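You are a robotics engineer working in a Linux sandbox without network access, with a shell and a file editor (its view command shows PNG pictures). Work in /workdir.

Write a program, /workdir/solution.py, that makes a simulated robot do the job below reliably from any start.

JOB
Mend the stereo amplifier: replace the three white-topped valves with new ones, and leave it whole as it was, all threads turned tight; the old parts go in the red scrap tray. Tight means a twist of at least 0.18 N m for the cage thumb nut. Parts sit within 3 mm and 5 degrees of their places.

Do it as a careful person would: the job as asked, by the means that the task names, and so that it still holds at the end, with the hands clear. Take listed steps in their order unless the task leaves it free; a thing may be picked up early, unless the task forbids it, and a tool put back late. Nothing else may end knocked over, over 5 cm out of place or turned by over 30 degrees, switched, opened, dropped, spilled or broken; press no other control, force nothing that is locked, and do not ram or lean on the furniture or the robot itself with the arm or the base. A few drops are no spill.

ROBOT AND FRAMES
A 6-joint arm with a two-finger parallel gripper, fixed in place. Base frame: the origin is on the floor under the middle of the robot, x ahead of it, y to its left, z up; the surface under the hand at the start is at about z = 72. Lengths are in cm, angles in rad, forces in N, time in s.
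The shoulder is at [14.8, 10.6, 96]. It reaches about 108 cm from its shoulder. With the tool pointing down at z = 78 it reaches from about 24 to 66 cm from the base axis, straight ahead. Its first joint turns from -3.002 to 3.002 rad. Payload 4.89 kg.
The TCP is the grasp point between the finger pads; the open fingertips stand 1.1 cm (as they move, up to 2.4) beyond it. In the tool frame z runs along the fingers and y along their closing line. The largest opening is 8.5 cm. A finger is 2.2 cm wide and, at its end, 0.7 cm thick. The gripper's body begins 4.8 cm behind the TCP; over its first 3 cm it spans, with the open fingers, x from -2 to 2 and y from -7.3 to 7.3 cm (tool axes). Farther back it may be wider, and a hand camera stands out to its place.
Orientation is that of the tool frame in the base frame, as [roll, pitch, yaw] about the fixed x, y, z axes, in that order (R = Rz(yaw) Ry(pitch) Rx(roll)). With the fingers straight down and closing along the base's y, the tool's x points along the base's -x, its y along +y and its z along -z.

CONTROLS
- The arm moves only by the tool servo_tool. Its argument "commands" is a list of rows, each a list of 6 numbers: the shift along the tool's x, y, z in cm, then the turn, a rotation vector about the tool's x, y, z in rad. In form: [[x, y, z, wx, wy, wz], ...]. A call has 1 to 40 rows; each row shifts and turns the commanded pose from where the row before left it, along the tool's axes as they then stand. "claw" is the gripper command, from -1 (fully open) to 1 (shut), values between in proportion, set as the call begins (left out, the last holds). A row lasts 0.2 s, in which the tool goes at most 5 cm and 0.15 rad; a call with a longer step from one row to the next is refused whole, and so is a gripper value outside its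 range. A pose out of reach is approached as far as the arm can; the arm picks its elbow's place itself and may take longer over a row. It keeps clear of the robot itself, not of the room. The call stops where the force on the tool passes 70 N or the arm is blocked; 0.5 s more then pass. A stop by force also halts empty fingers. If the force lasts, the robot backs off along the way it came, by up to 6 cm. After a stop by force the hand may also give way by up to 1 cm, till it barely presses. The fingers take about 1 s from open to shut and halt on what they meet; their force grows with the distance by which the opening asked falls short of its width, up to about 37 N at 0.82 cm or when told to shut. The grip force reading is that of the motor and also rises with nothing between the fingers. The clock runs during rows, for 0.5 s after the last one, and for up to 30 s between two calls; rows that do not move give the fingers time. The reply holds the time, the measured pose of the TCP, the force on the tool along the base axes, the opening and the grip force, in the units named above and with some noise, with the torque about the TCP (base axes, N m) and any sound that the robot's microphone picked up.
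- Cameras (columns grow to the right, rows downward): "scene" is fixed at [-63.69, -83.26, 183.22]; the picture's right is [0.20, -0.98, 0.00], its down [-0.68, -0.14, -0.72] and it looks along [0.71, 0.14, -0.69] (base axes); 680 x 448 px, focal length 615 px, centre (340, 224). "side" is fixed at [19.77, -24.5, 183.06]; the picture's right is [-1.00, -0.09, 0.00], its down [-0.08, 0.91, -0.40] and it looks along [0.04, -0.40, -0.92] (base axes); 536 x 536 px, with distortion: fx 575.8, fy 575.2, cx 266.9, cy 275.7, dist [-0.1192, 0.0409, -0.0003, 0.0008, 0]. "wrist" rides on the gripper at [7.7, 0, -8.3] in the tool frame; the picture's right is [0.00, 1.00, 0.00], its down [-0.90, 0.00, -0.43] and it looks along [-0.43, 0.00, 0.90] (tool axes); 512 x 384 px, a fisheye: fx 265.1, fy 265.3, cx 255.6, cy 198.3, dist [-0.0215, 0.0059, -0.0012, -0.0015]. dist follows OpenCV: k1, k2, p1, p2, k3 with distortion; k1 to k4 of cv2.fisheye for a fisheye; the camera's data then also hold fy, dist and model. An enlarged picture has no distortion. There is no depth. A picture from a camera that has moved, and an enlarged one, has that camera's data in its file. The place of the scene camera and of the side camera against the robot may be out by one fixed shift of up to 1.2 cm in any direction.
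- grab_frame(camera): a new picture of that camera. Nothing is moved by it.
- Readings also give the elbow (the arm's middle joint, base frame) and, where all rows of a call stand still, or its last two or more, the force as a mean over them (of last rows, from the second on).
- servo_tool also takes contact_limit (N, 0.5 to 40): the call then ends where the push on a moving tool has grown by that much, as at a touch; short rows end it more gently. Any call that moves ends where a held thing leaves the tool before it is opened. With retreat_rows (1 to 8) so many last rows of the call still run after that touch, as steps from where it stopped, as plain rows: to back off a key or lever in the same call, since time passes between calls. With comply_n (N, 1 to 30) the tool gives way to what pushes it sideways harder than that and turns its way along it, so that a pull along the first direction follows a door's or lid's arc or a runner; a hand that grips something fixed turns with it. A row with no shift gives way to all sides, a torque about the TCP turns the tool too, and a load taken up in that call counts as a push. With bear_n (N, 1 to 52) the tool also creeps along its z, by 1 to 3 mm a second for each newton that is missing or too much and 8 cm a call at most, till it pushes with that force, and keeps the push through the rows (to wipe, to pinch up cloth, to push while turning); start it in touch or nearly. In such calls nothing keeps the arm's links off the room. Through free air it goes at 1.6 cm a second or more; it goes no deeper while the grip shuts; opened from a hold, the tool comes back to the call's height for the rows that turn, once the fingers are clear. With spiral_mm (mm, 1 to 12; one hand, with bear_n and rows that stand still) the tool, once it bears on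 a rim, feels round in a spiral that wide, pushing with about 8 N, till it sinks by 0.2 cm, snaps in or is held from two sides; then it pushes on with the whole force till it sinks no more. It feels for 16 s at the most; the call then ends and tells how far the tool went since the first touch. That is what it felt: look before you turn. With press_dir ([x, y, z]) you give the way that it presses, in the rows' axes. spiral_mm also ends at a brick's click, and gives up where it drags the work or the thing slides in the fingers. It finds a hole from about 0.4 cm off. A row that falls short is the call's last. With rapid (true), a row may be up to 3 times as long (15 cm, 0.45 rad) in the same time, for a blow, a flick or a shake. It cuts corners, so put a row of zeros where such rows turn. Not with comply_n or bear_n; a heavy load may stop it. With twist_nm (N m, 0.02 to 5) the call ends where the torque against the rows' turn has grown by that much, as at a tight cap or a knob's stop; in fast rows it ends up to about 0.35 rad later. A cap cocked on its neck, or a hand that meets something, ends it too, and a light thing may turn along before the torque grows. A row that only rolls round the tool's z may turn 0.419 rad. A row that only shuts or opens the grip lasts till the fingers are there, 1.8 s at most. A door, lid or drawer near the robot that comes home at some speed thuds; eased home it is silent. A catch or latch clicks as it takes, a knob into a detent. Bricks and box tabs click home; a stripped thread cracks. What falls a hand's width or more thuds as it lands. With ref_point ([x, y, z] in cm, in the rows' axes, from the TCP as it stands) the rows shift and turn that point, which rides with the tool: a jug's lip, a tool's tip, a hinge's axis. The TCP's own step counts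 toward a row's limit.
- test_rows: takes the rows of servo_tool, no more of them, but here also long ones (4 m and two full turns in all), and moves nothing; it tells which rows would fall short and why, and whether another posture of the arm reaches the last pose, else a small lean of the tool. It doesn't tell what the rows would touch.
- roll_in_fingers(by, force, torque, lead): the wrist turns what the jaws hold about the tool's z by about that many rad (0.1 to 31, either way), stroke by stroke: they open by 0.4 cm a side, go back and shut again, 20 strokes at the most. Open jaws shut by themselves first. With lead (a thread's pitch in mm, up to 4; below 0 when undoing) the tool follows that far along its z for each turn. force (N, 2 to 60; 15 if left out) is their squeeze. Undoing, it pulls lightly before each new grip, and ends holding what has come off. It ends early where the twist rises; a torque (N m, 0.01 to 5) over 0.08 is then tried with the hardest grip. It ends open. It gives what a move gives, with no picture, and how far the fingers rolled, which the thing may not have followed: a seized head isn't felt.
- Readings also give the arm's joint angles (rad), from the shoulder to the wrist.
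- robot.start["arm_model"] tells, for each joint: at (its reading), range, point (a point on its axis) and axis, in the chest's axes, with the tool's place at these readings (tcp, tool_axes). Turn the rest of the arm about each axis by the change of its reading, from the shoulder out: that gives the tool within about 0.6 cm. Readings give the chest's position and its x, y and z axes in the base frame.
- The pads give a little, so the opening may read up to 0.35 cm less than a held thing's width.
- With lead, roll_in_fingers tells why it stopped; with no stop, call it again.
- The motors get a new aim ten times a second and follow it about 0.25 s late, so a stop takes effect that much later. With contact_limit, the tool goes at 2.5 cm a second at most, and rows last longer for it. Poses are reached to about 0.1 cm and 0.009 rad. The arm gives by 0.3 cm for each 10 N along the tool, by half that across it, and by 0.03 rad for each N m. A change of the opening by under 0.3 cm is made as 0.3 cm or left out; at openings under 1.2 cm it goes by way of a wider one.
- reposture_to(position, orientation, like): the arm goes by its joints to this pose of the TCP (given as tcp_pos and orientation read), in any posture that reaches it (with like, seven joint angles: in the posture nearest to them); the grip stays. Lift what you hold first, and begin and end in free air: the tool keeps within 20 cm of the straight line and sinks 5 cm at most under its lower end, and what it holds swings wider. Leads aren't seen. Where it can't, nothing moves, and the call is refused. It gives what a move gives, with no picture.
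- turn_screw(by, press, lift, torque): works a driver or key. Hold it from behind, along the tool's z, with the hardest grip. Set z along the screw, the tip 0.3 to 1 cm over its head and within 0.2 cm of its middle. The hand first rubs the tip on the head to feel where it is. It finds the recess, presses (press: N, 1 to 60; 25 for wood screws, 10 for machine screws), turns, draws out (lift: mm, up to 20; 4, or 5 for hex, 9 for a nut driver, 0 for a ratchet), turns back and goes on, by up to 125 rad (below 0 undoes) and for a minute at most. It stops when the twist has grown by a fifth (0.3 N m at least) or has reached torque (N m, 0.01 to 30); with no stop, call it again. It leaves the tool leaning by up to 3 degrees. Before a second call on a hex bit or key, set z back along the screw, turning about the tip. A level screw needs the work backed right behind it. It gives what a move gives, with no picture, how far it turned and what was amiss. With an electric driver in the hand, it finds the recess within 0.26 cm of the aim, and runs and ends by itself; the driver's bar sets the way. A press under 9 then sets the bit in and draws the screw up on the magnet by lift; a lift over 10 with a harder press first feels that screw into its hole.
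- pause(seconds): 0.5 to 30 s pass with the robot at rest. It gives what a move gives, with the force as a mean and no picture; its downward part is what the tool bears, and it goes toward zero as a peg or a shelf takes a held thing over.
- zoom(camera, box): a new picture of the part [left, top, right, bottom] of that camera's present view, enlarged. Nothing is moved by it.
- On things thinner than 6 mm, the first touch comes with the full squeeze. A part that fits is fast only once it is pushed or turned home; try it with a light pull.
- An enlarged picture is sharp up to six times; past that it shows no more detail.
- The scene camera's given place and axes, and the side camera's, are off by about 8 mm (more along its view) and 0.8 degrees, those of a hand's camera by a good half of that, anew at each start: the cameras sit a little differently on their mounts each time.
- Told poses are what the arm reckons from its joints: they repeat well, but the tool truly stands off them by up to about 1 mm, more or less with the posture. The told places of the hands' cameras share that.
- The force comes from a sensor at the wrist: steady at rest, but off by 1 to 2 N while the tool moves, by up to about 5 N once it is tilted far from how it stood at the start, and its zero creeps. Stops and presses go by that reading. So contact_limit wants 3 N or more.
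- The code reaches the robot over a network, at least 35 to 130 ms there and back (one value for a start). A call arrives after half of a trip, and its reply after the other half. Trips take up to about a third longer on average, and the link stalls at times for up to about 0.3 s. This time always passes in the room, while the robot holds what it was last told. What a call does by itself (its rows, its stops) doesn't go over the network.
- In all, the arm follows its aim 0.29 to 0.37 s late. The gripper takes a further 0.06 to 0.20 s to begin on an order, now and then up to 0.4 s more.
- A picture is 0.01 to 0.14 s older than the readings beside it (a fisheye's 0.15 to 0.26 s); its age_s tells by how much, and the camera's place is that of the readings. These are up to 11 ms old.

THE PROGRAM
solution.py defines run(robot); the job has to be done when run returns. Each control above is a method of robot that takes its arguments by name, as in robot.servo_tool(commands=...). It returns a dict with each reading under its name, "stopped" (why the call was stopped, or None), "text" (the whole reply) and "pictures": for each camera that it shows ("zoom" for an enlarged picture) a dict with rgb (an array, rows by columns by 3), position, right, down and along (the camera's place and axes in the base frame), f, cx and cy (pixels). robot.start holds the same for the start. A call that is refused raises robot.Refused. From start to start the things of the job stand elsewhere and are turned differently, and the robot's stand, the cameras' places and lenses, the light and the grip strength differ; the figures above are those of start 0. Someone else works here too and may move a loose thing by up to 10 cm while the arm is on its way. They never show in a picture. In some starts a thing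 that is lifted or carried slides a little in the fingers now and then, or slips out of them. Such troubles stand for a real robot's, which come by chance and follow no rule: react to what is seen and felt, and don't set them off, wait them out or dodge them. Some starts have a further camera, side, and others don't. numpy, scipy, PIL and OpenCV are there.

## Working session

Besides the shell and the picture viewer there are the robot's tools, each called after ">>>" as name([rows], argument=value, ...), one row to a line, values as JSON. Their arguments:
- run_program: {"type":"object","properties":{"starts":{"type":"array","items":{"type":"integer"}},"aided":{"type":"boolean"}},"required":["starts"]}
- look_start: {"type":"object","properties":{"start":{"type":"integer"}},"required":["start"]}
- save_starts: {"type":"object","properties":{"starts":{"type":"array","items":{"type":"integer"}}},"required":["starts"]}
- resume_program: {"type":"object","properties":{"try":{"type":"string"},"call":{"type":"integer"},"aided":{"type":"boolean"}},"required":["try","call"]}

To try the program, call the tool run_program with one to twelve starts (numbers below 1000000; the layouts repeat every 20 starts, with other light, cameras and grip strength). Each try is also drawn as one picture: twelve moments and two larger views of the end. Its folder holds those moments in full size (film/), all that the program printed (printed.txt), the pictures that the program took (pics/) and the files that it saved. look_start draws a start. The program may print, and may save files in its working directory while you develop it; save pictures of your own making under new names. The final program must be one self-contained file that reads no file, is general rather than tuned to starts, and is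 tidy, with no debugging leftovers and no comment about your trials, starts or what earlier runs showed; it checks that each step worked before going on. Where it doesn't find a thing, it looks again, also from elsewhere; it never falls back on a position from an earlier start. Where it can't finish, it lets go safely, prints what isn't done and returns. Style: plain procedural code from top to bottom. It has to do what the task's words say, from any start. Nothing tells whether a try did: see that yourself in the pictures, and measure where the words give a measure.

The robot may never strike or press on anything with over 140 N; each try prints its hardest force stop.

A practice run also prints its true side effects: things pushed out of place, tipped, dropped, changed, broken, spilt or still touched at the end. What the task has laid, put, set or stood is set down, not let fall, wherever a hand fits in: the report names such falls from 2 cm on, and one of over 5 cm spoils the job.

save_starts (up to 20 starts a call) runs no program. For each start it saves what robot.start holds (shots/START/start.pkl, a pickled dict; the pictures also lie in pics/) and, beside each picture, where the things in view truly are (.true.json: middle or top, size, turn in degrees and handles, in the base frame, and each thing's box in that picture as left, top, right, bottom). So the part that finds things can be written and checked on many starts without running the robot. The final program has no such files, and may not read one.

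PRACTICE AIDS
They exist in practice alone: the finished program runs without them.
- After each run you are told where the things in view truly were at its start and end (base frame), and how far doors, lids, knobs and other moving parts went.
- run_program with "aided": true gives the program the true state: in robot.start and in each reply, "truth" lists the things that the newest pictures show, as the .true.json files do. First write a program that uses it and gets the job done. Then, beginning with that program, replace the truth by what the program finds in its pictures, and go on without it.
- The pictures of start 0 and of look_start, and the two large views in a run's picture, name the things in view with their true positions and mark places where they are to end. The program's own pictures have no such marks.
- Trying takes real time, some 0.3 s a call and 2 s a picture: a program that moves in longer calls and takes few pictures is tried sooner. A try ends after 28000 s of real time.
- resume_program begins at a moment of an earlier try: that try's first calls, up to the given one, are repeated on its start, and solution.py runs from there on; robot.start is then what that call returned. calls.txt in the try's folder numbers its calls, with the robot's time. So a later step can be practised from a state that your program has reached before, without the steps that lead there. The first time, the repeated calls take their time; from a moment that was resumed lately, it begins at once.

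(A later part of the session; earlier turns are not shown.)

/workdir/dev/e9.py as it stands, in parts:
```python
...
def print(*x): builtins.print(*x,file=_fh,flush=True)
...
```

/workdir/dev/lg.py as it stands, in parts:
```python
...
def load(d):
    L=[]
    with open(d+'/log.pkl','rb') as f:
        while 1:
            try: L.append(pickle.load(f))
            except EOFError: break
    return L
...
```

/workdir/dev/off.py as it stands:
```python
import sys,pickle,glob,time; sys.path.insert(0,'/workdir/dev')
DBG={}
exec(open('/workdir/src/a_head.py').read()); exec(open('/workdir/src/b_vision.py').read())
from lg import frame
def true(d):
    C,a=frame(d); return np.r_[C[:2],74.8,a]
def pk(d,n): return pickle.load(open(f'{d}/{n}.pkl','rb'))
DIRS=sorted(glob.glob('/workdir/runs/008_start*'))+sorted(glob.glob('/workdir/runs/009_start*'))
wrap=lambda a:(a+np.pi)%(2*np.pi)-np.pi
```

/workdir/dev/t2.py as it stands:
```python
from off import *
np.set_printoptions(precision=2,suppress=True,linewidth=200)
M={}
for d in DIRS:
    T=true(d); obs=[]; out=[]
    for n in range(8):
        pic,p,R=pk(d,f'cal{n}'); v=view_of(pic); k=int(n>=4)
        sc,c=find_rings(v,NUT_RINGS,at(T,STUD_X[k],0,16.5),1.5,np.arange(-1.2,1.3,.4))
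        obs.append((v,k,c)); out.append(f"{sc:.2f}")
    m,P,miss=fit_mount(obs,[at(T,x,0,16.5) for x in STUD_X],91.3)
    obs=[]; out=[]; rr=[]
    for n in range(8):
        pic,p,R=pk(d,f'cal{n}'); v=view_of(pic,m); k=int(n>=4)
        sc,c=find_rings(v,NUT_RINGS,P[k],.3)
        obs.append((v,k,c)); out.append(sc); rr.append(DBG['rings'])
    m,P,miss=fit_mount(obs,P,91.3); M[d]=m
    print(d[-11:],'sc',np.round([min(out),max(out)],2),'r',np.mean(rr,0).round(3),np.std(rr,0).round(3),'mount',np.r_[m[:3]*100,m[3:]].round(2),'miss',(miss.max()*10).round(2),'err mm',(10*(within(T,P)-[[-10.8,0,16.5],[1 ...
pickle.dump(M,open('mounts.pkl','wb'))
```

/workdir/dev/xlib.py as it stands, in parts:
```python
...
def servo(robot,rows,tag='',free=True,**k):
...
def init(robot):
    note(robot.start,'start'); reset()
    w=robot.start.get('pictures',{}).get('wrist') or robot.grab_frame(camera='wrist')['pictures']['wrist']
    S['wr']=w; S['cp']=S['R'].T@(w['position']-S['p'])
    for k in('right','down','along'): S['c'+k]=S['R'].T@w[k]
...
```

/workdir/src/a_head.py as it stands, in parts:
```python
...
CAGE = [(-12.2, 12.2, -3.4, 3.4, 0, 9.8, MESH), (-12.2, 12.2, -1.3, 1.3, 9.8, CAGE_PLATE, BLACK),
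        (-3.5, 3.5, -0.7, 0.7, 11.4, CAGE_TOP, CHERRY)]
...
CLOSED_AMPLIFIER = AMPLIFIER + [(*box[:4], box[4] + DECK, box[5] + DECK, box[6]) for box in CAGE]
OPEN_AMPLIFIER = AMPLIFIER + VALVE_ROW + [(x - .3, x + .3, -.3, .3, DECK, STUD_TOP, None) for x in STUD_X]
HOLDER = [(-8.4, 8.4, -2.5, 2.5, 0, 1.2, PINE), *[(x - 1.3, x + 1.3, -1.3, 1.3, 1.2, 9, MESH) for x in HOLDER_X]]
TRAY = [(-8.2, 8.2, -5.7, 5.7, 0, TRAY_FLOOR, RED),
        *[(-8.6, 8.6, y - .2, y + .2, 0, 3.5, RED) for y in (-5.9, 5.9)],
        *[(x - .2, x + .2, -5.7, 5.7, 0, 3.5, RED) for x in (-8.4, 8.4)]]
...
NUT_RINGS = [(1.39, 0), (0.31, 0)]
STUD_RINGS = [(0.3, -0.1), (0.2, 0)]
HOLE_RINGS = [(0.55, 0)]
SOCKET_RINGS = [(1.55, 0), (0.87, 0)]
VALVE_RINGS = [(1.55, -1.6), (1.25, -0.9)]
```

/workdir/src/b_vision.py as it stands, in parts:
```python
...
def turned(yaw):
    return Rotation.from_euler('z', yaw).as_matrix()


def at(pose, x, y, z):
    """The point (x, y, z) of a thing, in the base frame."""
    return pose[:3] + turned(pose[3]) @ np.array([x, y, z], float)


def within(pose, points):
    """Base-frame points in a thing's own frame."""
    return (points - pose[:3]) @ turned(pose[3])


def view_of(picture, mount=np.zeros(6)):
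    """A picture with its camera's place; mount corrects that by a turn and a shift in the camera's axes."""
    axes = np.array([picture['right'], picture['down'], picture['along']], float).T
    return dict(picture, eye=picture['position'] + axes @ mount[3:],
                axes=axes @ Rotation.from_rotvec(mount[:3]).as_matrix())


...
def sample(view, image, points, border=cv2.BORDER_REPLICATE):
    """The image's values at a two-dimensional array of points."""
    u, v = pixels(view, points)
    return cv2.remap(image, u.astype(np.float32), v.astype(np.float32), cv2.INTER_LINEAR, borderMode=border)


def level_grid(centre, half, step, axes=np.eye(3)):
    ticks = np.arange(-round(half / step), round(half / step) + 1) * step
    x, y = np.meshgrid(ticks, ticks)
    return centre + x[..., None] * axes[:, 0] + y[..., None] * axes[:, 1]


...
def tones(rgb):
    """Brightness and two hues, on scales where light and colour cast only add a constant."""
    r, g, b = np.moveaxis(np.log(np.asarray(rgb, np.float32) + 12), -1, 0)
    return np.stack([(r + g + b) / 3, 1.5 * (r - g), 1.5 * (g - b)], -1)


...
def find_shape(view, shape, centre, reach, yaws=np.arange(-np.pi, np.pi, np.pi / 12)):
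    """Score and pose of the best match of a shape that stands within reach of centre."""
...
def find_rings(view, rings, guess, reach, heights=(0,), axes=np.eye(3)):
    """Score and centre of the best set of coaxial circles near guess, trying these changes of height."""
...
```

```bash
cd /workdir/dev; sed -i 's/M\[d\]=m/M[d]=(m,P)/' t2.py; sed -i 's/NUT_RINGS = .*/NUT_RINGS = [(1.4, 0), (0.33, 0)]/' ../src/a_head.py; python3 t2.py >/dev/null; cat > t3.py <<'EOF'
from off import *
np.set_printoptions(precision=2,suppress=True,linewidth=200)
M=pickle.load(open('mounts.pkl','rb'))
good=[d for d in DIRS if '009' in d and not d.endswith(('t6','t17'))]
def amp(d):
    P=M[d][1]; e=P[1]-P[0]; return np.r_[P.mean(0)-[0,0,16.5],np.arctan2(e[1],e[0])]
for name,rings,pt in [('top0',VALVE_RINGS,(-6.9,0,13.8)),('top1',VALVE_RINGS,(-2.3,0,13.8)),('top2',VALVE_RINGS,(2.3,0,13.8)),('top3',VALVE_RINGS,(6.9,0,13.8)),
   ('g0n',VALVE_RINGS,(-23.5,11.5,9)),('g2n',VALVE_RINGS,(-34.5,11.5,9)),('g0s',SOCKET_RINGS,(6.9,0,5.4)),('g1s',SOCKET_RINGS,(-2.3,0,5.4)),('g2s',SOCKET_RINGS,(-6.9,0,5.4)),
   ('hole',STUD_RINGS,(10.8,0,16.6)),('nas',STUD_RINGS,(-10.8,0,16.6)),('hole',HOLE_RINGS,(10.8,0,15.1)),('phole0',HOLE_RINGS,(-39.3,-5,9.9)),('phole1',HOLE_RINGS,(-17.7,-5,9.9)),('nan',NUT_RINGS,(20,-8,1.4)),('nbn',NUT_RINGS,(26,-8,1.4))]:
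    S=[];E=[];Rr=[]
    for d in good:
        A=amp(d); v=view_of(pk(d,name)[0],M[d][0]); sc,c=find_rings(v,rings,at(A,*pt),.8); S.append(sc); E.append((within(A,c)-pt)[:2]*10); Rr.append(DBG['rings'])
    print(name,'sc',np.round([min(S),max(S)],2),'r',np.median(Rr,0),np.std(Rr,0).round(3),'err mm mean',np.mean(E,0),'sd',np.std(E,0),'max',np.abs(E).max().round(1))
for name,shape,pt,reach in [('survey',CLOSED_AMPLIFIER,(0,0),20),('survey2',OPEN_AMPLIFIER,(0,0),20),('survey3',OPEN_AMPLIFIER,(0,0),20),('survey',TRAY,(30,11.5),45),('survey3',TRAY,(30,11.5),15),('survey',HOLDER,(-29,11.5),45),('survey4',CAGE,(-28.5,-5),15),('survey2',CAGE,(-28.5,-5),15),('survey5',CAGE,(-28.5,-5),15),('survey5',HOLDER,(-29,11.5),45)]:
    S=[];E=[]
    for d in good:
        A=amp(d); v=view_of(pk(d,name)[0],M[d][0]); sc,p=find_shape(v,shape,at(A,*(pt if reach<40 else (0,0)),0),reach); S.append(sc); E.append([*(within(A,p[:3])[:2]-pt),np.degrees(wrap(2*(p[3]-A[3]))/2)])
    print(name,len(shape),'sc',np.round(S,2),'err mean',np.mean(E,0),'sd',np.std(E,0))
EOF
time python3 t3.py
```

```text
top0 sc [0.47 0.58] r [1.5 1.2] [0. 0.] err mm mean [-0.01  0.1 ] sd [0.08 0.15] max 0.3
top1 sc [0.43 0.54] r [1.5 1.2] [0. 0.] err mm mean [0.02 0.12] sd [0.18 0.27] max 0.7
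top2 sc [0.57 0.62] r [1.49 1.2 ] [0. 0.] err mm mean [0.04 0.07] sd [0.25 0.32] max 0.6
top3 sc [0.42 0.49] r [1.5 1.2] [0. 0.] err mm mean [0.01 0.18] sd [0.25 0.24] max 0.6
g0n sc [0.58 0.63] r [1.5 1.2] [0. 0.] err mm mean [-0.    0.11] sd [0.14 0.24] max 0.5
g2n sc [0.65 0.68] r [1.5 1.2] [0. 0.] err mm mean [-0.08  0.06] sd [0.18 0.25] max 0.6
g0s sc [0.37 0.4 ] r [1.63 0.85] [0.03 0.03] err mm mean [-0.92  1.09] sd [0.45 0.82] max 2.4
g1s sc [0.35 0.39] r [1.64 0.87] [0.02 0.02] err mm mean [-1.04  0.61] sd [0.4  0.92] max 2.1
g2s sc [0.36 0.42] r [1.64 0.88] [0.04 0.04] err mm mean [-0.99  0.57] sd [0.35 1.17] max 2.8
hole sc [0.61 0.69] r [0.35 0.2 ] [0.01 0.  ] err mm mean [ 0.22 -0.11] sd [0.18 0.16] max 0.5
nas sc [0.53 0.71] r [0.34 0.2 ] [0.01 0.02] err mm mean [ 0.27 -0.18] sd [0.2  0.15] max 0.6
hole sc [0.83 0.87] r [0.51] [0.] err mm mean [ 0.21 -0.07] sd [0.17 0.15] max 0.5
phole0 sc [0.74 0.88] r [0.51] [0.] err mm mean [-0.16  0.97] sd [0.18 0.29] max 1.5
phole1 sc [0.75 0.88] r [0.51] [0.01] err mm mean [-0.2   0.48] sd [0.28 0.6 ] max 1.0
nan sc [0.81 0.86] r [1.41 0.31] [0.   0.01] err mm mean [0.28 0.15] sd [0.42 0.55] max 1.0
nbn sc [0.82 0.87] r [1.41 0.31] [0.   0.01] err mm mean [ 0.05 -0.15] sd [0.75 0.64] max 1.7
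survey 9 sc [0.7  0.64 0.66 0.63 0.73 0.62 0.73 0.66] err mean [-0.08  0.12 -0.  ] sd [0.09 0.04 0.09]
survey2 12 sc [0.75 0.76 0.75 0.74 0.75 0.76 0.76 0.73] err mean [  2.26 -10.99  -1.52] sd [8.94 6.42 5.88]
survey3 12 sc [0.76 0.76 0.74 0.75 0.75 0.76 0.77 0.75] err mean [  5.3  -10.98  -3.68] sd [7.91 6.48 5.37]
survey 5 sc [0.72 0.7  0.69 0.7  0.75 0.69 0.76 0.71] err mean [0.04 0.25 0.96] sd [0.12 0.09 0.3 ]
survey3 5 sc [0.56 0.55 0.56 0.56 0.57 0.56 0.57 0.58] err mean [-0.25  0.16  0.92] sd [0.13 0.1  0.37]
survey 4 sc [0.7  0.71 0.7  0.69 0.7  0.71 0.71 0.66] err mean [53.09 24.21 73.92] sd [0.61 1.66 2.59]
survey4 3 sc [0.65 0.69 0.65 0.71 0.75 0.68 0.75 0.64] err mean [0.89 0.07 0.24] sd [0.8  0.06 0.39]
survey2 3 sc [0.68 0.71 0.69 0.72 0.72 0.72 0.71 0.7 ] err mean [0.64 0.12 0.09] sd [0.17 0.07 0.2 ]
survey5 3 sc [0.46 0.45 0.41 0.42 0.46 0.36 0.5  0.46] err mean [-14.27  -0.98 -53.55] sd [ 2.78 10.82 45.21]
survey5 4 sc [0.68 0.62 0.62 0.59 0.66 0.62 0.59 0.63] err mean [30.91 23.5  59.62] sd [13.86  2.8  51.16]
real	0m44.266s
user	0m39.845s
sys	0m1.730s
```

```bash
cd /workdir/dev; sed -i 's/^STUD_RINGS.*/STUD_RINGS = [(0.33, -0.1), (0.2, 0)]/; s/^HOLE_RINGS.*/HOLE_RINGS = [(0.51, 0)]/; s/^SOCKET_RINGS.*/SOCKET_RINGS = [(1.75, 0), (1.0, 0)]/; s/^VALVE_RINGS.*/VALVE_RINGS = [(1.5, -1.6), (1.2, -0.9)]/' ../src/a_head.py; cat > t4.py <<'EOF'
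from off import *
M=pickle.load(open('mounts.pkl','rb'))
ims=[]
for d in DIRS[::2]:
    A=true(d); v=view_of(pk(d,'survey')[0],M[d][0])
    g=level_grid(A[:3],55,.4,turned(A[3]))[80:-70]
    rgb=sample(v,v['rgb'],g); t=cv2.GaussianBlur(tones(rgb),(0,0),1)
    ref=np.median(sample(v,tones(v['rgb']),np.array([[at(A,x,-9,0) for x in range(-14,15)]]))[0],0)
    dd=t-ref
    hue=np.hypot(dd[...,1],dd[...,2])
    m=np.dstack([np.clip(hue*600,0,255),np.clip(-dd[...,0]*200,0,255),(hue<.16)*(dd[...,0]>-.6)*255]).astype(np.uint8)
    ims.append(np.hstack([rgb,m])[::-1])
ims=ims[:9]
im=np.vstack([np.hstack(ims[i:i+3]) for i in (0,3,6)]); cv2.imwrite('../v/a.png',im[:,:,::-1]); print(im.shape)
EOF
python3 t4.py; python3 t3.py | head -11
```

```text
(381, 1662, 3)
top0 sc [0.77 0.83] r [1.5 1.2] [0. 0.] err mm mean [-0.01  0.1 ] sd [0.09 0.15] max 0.3
top1 sc [0.74 0.83] r [1.5 1.2] [0. 0.] err mm mean [0.02 0.12] sd [0.18 0.27] max 0.7
top2 sc [0.76 0.82] r [1.49 1.2 ] [0. 0.] err mm mean [0.04 0.07] sd [0.25 0.32] max 0.6
top3 sc [0.64 0.8 ] r [1.5 1.2] [0. 0.] err mm mean [0.01 0.18] sd [0.25 0.24] max 0.6
g0n sc [0.78 0.82] r [1.5 1.2] [0. 0.] err mm mean [-0.    0.11] sd [0.14 0.24] max 0.5
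g2n sc [0.8  0.84] r [1.5 1.2] [0. 0.] err mm mean [-0.08  0.06] sd [0.18 0.25] max 0.6
g0s sc [0.88 0.93] r [1.74 0.97] [0.   0.01] err mm mean [-0.2   0.36] sd [0.33 0.51] max 1.4
g1s sc [0.86 0.93] r [1.74 0.97] [0.   0.01] err mm mean [-0.14  0.27] sd [0.3  0.55] max 1.2
g2s sc [0.87 0.93] r [1.74 0.97] [0.   0.01] err mm mean [-0.22  0.34] sd [0.32 0.59] max 1.6
hole sc [0.66 0.76] r [0.35 0.2 ] [0. 0.] err mm mean [ 0.22 -0.09] sd [0.17 0.17] max 0.5
nas sc [0.59 0.76] r [0.34 0.2 ] [0.01 0.  ] err mm mean [ 0.21 -0.13] sd [0.18 0.15] max 0.6
```

View /workdir/v/a.png

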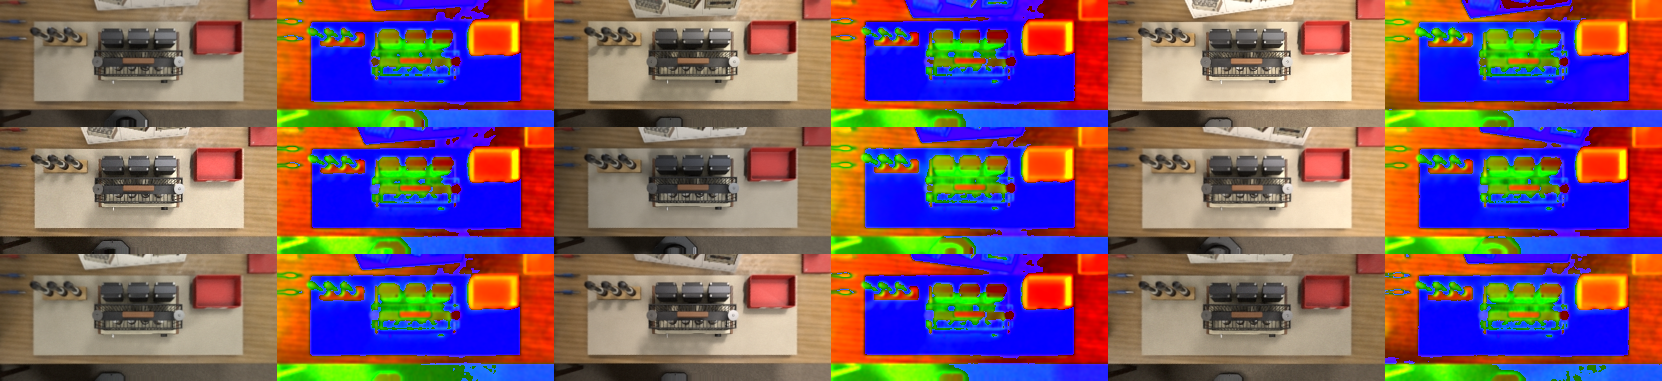

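```bash
cd /workdir; python3 - <<'EOF'
import sys; sys.path.insert(0,'dev')
from off import *
M=pickle.load(open('dev/mounts.pkl','rb'))
ims=[]
for d,n in (('009_start4','g2'),('009_start11','g1'),('009_start16','g0')):
    d='/workdir/runs/'+d
    for k in 'rb':
        pic,p,R=pk(d,n+k); v=view_of(pic,M[d][0])
        g=level_grid(p+R[:,2]*5.2,3.6,.018,R)
        ims.append(sample(v,v['rgb'],g).transpose(1,0,2)[::-1])
cv2.imwrite('v/a.png',np.vstack([np.hstack(ims[0::2]),np.hstack(ims[1::2])])[:,:,::-1])
EOF
```

```text
(no output)
```

View /workdir/v/a.png

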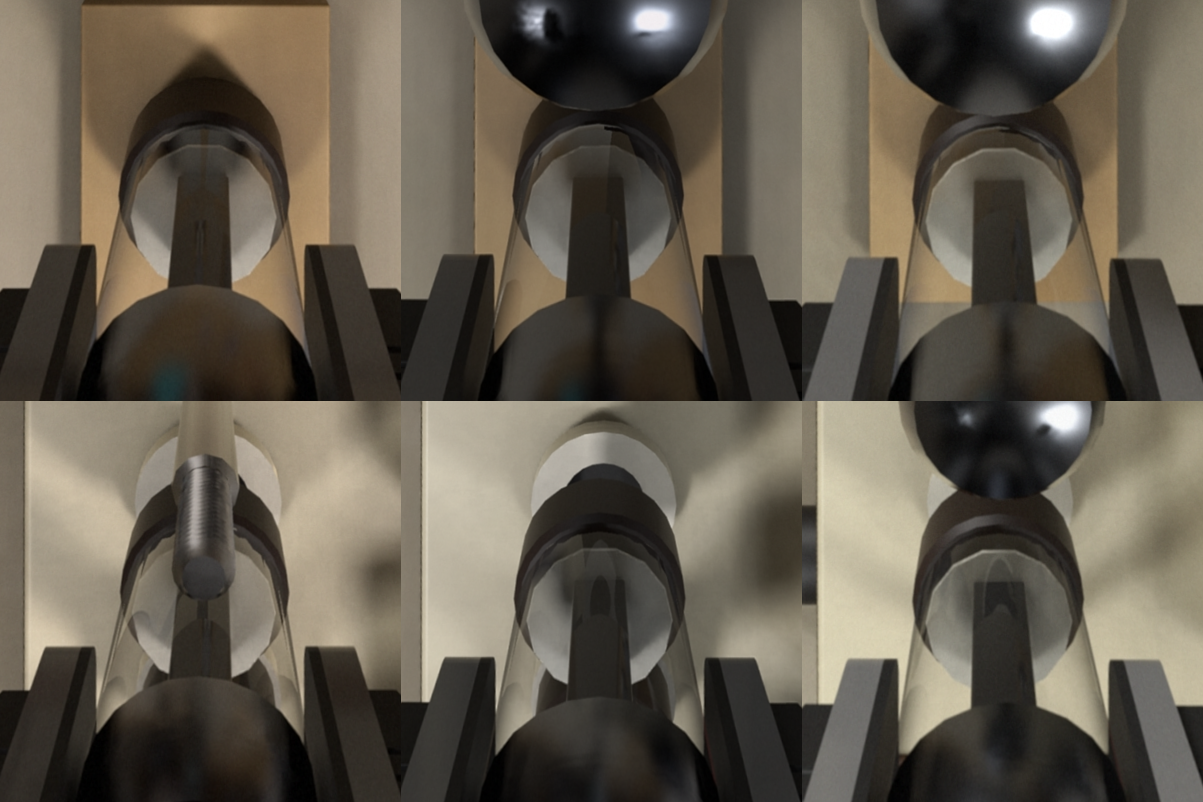

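```bash
cd /workdir
python3 - <<'EOF'
import sys; sys.path.insert(0,'dev')
from lg import *
L=load('runs/009_start6')
print(repr(L[108]['stopped'])); print(L[108]['text'][-420:])
L=load('runs/009_start13'); print(repr(L[325]['stopped']), repr(L[318]['stopped']))
EOF
cat > dev/e11.py <<'EOF'
def run(robot):
    init(robot)
    r=servo(robot,[[0]*6]*3); print([k for k in r])
    for rows in ([[0,0,5,0,0,0],[5,0,0,0,0,1]],[[0,0,5,0,0,0],[-60,0,0,0,0,0],[60,0,0,0,0,0]],[[0,0,0,0,0,5]]):
        r=robot.test_rows(commands=rows); print({k:v for k,v in r.items() if k!='truth'})
EOF
cat dev/xlib.py dev/e11.py > solution.py
cat > dev/t5.py <<'EOF'
from off import *
M=pickle.load(open('mounts.pkl','rb'))
good=[d for d in DIRS if '009' in d and not d.endswith(('t6','t17'))]
def arc(view,p,R,radius,z,x0,span=.5):
    a=np.linspace(-.9,.9,31); xs=np.arange(-span,span+.001,.01)+x0; ys=np.arange(-.2,.21,.02)
    sh=np.stack(np.meshgrid(xs,ys),-1).reshape(-1,1,2)
    im=cv2.GaussianBlur(np.log(view['rgb'].astype(np.float32).mean(2)+25),(0,0),1)
    f=lambda r:sample(view,im,p+R[:,2]*z+(sh+r*np.c_[np.cos(a),np.sin(a)])@R[:,:2].T)
    s=np.clip(f(radius+.04)-f(radius-.04),-.3,.3).mean(1); return s.max(),sh[s.argmax(),0]
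for rad,z,nm in ((1.55,6.7,'g1b'),(1.5,6.7,'g1b'),(1.6,6.7,'g1b'),(1.45,6.7,'g1b'),(1.5,.9,'g1b'),(1.45,.9,'g1b'),(1.4,.9,'g1b'),(1.55,.9,'g1b'),(1.45,.9,'g2r'),(1.55,6.7,'g2r')):
    o=[]
    for d in good:
        pic,p,R=pk(d,nm); s,c=arc(view_of(pic,M[d][0]),p,R,rad,z,0); o.append([s,*c])
    o=np.array(o); print(rad,z,nm,'s',o[:,0].mean().round(3),o[:,0].min().round(2),'x',o[:,1].round(2),'y',o[:,2].round(2))
EOF
cd dev; python3 t5.py
```

```text
None
0.04, 0.0]
width: 2.74
finger_force: 39.1
joint angles: [-1.92, 0.272, 0.0, 1.646, 1.922, 1.573, -1.131]
elbow: [2.71, -11.0, 136.91]
out of reach, approached as far as the arm can: row 1 (row 1: the arm would meet the robot's body; short by 3.7 cm and 0.0 rad)
joints allow a turn about the tool's z of: [4.189, -1.92]
chest position: [-0.01, -0.0, 95.99]
chest axes: [[1.0, 0.0, 0.0], [0.0, 1.0, 0.0], [0.0, 0.0, 1.0]]
'stopped in row 3: the held thing left the tool; the commanded pose is now the measured one' "stopped in row 16: the force on the tool changed by as much as was asked; the commanded pose now lies on the row's line, as far along as the tool got"
1.55 6.7 g1b s 0.18 0.14 x [ 0.05 -0.01  0.06 -0.1   0.29  0.16  0.18 -0.39] y [-0.06 -0.04 -0.16 -0.2   0.18  0.04 -0.02 -0.06]
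1.5 6.7 g1b s 0.178 0.15 x [ 0.1   0.03 -0.5  -0.04  0.34  0.21  0.22 -0.34] y [-0.08 -0.08 -0.12 -0.18  0.18  0.06 -0.14 -0.08]
1.6 6.7 g1b s 0.181 0.14 x [-0.02 -0.07  0.02 -0.15  0.24  0.1  -0.3  -0.45] y [-0.06 -0.04 -0.14 -0.16  0.2   0.02 -0.14 -0.06]
1.45 6.7 g1b s 0.18 0.15 x [ 0.16  0.09 -0.48  0.36  0.39  0.27  0.29  0.3 ] y [-0.08 -0.08 -0.12  0.16  0.16  0.06  0.02 -0.1 ]
1.5 0.9 g1b s 0.132 0.12 x [-0.21 -0.26 -0.21 -0.31 -0.2  -0.07 -0.41 -0.02] y [-0.02  0.1  -0.04 -0.    0.02  0.06 -0.1   0.04]
1.45 0.9 g1b s 0.126 0.11 x [-0.16 -0.2  -0.03 -0.25 -0.02  0.15 -0.35  0.13] y [-0.02  0.08 -0.04 -0.   -0.    0.12 -0.1   0.02]
1.4 0.9 g1b s 0.128 0.1 x [ 0.03 -0.18  0.03 -0.22  0.04  0.17 -0.16  0.19] y [-0.02  0.2  -0.04  0.08 -0.    0.06 -0.1   0.02]
1.55 0.9 g1b s 0.141 0.13 x [-0.27 -0.31 -0.27 -0.37 -0.26 -0.13 -0.47 -0.07] y [-0.    0.12 -0.04 -0.    0.02  0.04 -0.1   0.04]
1.45 0.9 g2r s 0.183 0.17 x [-0.23 -0.23 -0.14 -0.11 -0.24 -0.1  -0.36  0.03] y [-0.02  0.08  0.02 -0.06 -0.02  0.02 -0.1   0.02]
1.55 6.7 g2r s 0.281 0.25 x [-0.05 -0.02  0.06  0.04 -0.09  0.07 -0.23  0.14] y [-0.08 -0.02 -0.06 -0.1  -0.04  0.06 -0.04 -0.12]
```

>>> run_program(starts=[0], aided=true)

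```text
start 0: the program ran to its end; ended at 1 s after 4 calls; force stops 0; side effects: none; picture: runs/012_start0/film.png
truly, at the start (base frame, cm): valve cage middle [22.6, -60.8, 86.4], turned -135.0 degrees; mirror-topped valve middle [55.2, -44.5, 79.6], turned -135.0 degrees; mirror-topped valve middle [51.3, -48.4, 79.6], turned -135.0 degrees; mirror-topped valve middle [21.0, -62.4, 84.4], turned -135.0 degrees; mirror-topped valve middle [47.4, -52.3, 79.6], turned -135.0 degrees; cage thumb nut middle [30.3, -53.2, 90.6], turned -135.0 degrees; cage thumb nut middle [15.0, -68.4, 90.6], turned -135.0 degrees; white-topped valve middle [27.5, -55.9, 84.4], turned -135.0 degrees; white-topped valve middle [24.3, -59.2, 84.4], turned -135.0 degrees; white-topped valve middle [17.8, -65.7, 84.4], turned -135.0 degrees; scrap top [9.6, -90.2, 75.2], turned -135.0 degrees; blue lead plug middle [68.4, -33.4, 72.7], turned 137.0 degrees; teal band t-shirt middle [69.3, -8.4, 75.1], its own corners (two of the hem, then the upper outer ends) [[64.6, -13.2, 72.2], [68.4, -8.8, 72.1], [78.6, -12.9, 72.1], [60.2, -6.9, 72.1]], the middle of its top edge [77.1, -1.9, 72.2], 21% lying open; blue lead plug middle [73.3, -38.4, 72.7], turned -46.0 degrees; blue jack lead middle [81.7, -25.2, 72.4]
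truly, at the end (base frame, cm): valve cage middle [22.6, -60.8, 86.4], turned -135.0 degrees; mirror-topped valve middle [55.2, -44.5, 79.6], turned -135.0 degrees; mirror-topped valve middle [51.3, -48.4, 79.6], turned -135.0 degrees; mirror-topped valve middle [21.0, -62.4, 84.4], turned -135.0 degrees; mirror-topped valve middle [47.4, -52.3, 79.6], turned -135.0 degrees; cage thumb nut middle [30.3, -53.2, 90.6], turned -135.0 degrees; cage thumb nut middle [15.0, -68.4, 90.6], turned -135.0 degrees; white-topped valve middle [27.5, -55.9, 84.4], turned -135.0 degrees; white-topped valve middle [24.3, -59.2, 84.4], turned -135.0 degrees; white-topped valve middle [17.8, -65.7, 84.4], turned -135.0 degrees; scrap top [9.6, -90.2, 75.2], turned -135.0 degrees; blue lead plug middle [68.4, -33.4, 72.7], turned 137.0 degrees; teal band t-shirt middle [69.3, -8.4, 75.1], its own corners (two of the hem, then the upper outer ends) [[64.6, -13.2, 72.2], [68.4, -8.8, 72.1], [78.6, -12.9, 72.1], [60.2, -6.9, 72.1]], the middle of its top edge [77.1, -1.9, 72.2], 21% lying open; blue lead plug middle [73.3, -38.4, 72.7], turned -46.0 degrees; blue jack lead middle [81.7, -25.2, 72.4]
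start 0.0 p [-49.79, 0.88, 109.79] tilt [-0.002, 0.002] F [0.1, -0.2, 0.0] T [0.03, 0.01, 0.0] w 8.5 0.1 q6 -0.695
['stopped', 'text', 'time', 'tcp_pos', 'orientation', 'force', 'mean force', 'torque', 'width', 'finger_force', 'joint angles', 'elbow', "joints allow a turn about the tool's z of", 'chest position', 'chest axes', 'truth', 'pictures']
{'stopped': None, 'text': 'every row is in reach', 'every row is in reach': '', 'pictures': {}}
{'stopped': None, 'text': 'would fall short: row 2, 3 (row 2: joint 3 at its end (1 is at the shoulder); short by 30.6 cm and 0.0 rad; another posture of the arm reaches the last pose)', 'would fall short': 'row 2, 3 (row 2: joint 3 at its end (1 is at the shoulder); short by 30.6 cm and 0.0 rad; another posture of the arm reaches the last pose)', 'pictures': {}}
{'stopped': None, 'text': 'would fall short: row 1 (row 1: joint 6 at its end (1 is at the shoulder); short by 0.2 cm and 1.239 rad; another posture of the arm reaches the last pose)', 'would fall short': 'row 1 (row 1: joint 6 at its end (1 is at the shoulder); short by 0.2 cm and 1.239 rad; another posture of the arm reaches the last pose)', 'pictures': {}}
```

```bash
cd /workdir && ls && cat src/a_head.py
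```

```text
dev
pics
runs
shots
solution.py
src
start0
summ.py
v
"""Replaces the white-topped valves of the stereo amplifier and closes it again.

Lengths are in cm. The pose of a thing is (x, y, z, yaw) of the middle of its underside. The
amplifier's own origin lies midway between its two studs, x along the valves, y to the back.
"""
import cv2
import numpy as np
from scipy.optimize import least_squares
from scipy.spatial.transform import Rotation

UP = np.array([0.0, 0.0, 1.0])
STILL = [0.0] * 6
BENCH_Z = 72 + 2.8  # top of the repair board, until it has been felt

# The amplifier and its parts; heights are above the board.
STUD_X = (-10.8, 10.8)
SOCKET_X = (-6.9, -2.3, 2.3, 6.9)
HOLDER_X = (-5.5, 0.0, 5.5)
DECK, STUD_TOP = 5.2, 16.6
CAGE_PLATE, CAGE_TOP = 9.9, 12.8
NUT_HEIGHT, NUT_WIDTH, HANDLE_WIDTH = 1.4, 2.75, 1.4
VALVE_LENGTH, VALVE_WIDTH, VALVE_IN_SOCKET, VALVE_IN_HOLDER = 8.5, 3.1, 5.3, 0.5
TRAY_FLOOR, TRAY_HALF = 0.4, (8.2, 5.7)

# Shapes as boxes: x from, x to, y from, y to, z from, z to, colour.
BEIGE, CREAM, BLACK, MESH = (170, 160, 138), (195, 187, 150), (48, 47, 50), (72, 68, 58)
WALNUT, CHERRY, PINE, RED = (98, 62, 42), (142, 92, 62), (185, 145, 85), (175, 45, 42)
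AMPLIFIER = [(-13.6, 13.6, -4.4, 12.3, 0, DECK, CREAM),
             (-14.5, -13.6, -4.5, 12.5, 0, 5.4, WALNUT), (13.6, 14.5, -4.5, 12.5, 0, 5.4, WALNUT),
             *[(x - 3.2, x + 3.2, 6.2, 11.2, DECK, 11.2, BLACK) for x in (-8, 0, 8)]]
CAGE = [(-12.2, 12.2, -3.4, 3.4, 0, 9.8, MESH), (-12.2, 12.2, -1.3, 1.3, 9.8, CAGE_PLATE, BLACK),
        (-3.5, 3.5, -0.7, 0.7, 11.4, CAGE_TOP, CHERRY)]
VALVE_ROW = [(x - 1.4, x + 1.4, -1.4, 1.4, DECK, 13.8, None) for x in SOCKET_X]
CLOSED_AMPLIFIER = AMPLIFIER + [(*box[:4], box[4] + DECK, box[5] + DECK, box[6]) for box in CAGE]
OPEN_AMPLIFIER = AMPLIFIER + VALVE_ROW + [(x - .3, x + .3, -.3, .3, DECK, STUD_TOP, None) for x in STUD_X]
HOLDER = [(-8.4, 8.4, -2.5, 2.5, 0, 1.2, PINE), *[(x - 1.3, x + 1.3, -1.3, 1.3, 1.2, 9, MESH) for x in HOLDER_X]]
TRAY = [(-8.2, 8.2, -5.7, 5.7, 0, TRAY_FLOOR, RED),
        *[(-8.6, 8.6, y - .2, y + .2, 0, 3.5, RED) for y in (-5.9, 5.9)],
        *[(x - .2, x + .2, -5.7, 5.7, 0, 3.5, RED) for x in (-8.4, 8.4)]]

# Round features as circles: radius, and height above the point that is sought.
NUT_RINGS = [(1.4, 0), (0.33, 0)]
STUD_RINGS = [(0.33, -0.1), (0.2, 0)]
HOLE_RINGS = [(0.51, 0)]
SOCKET_RINGS = [(1.75, 0), (1.0, 0)]
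VALVE_RINGS = [(1.5, -1.6), (1.2, -0.9)]
```

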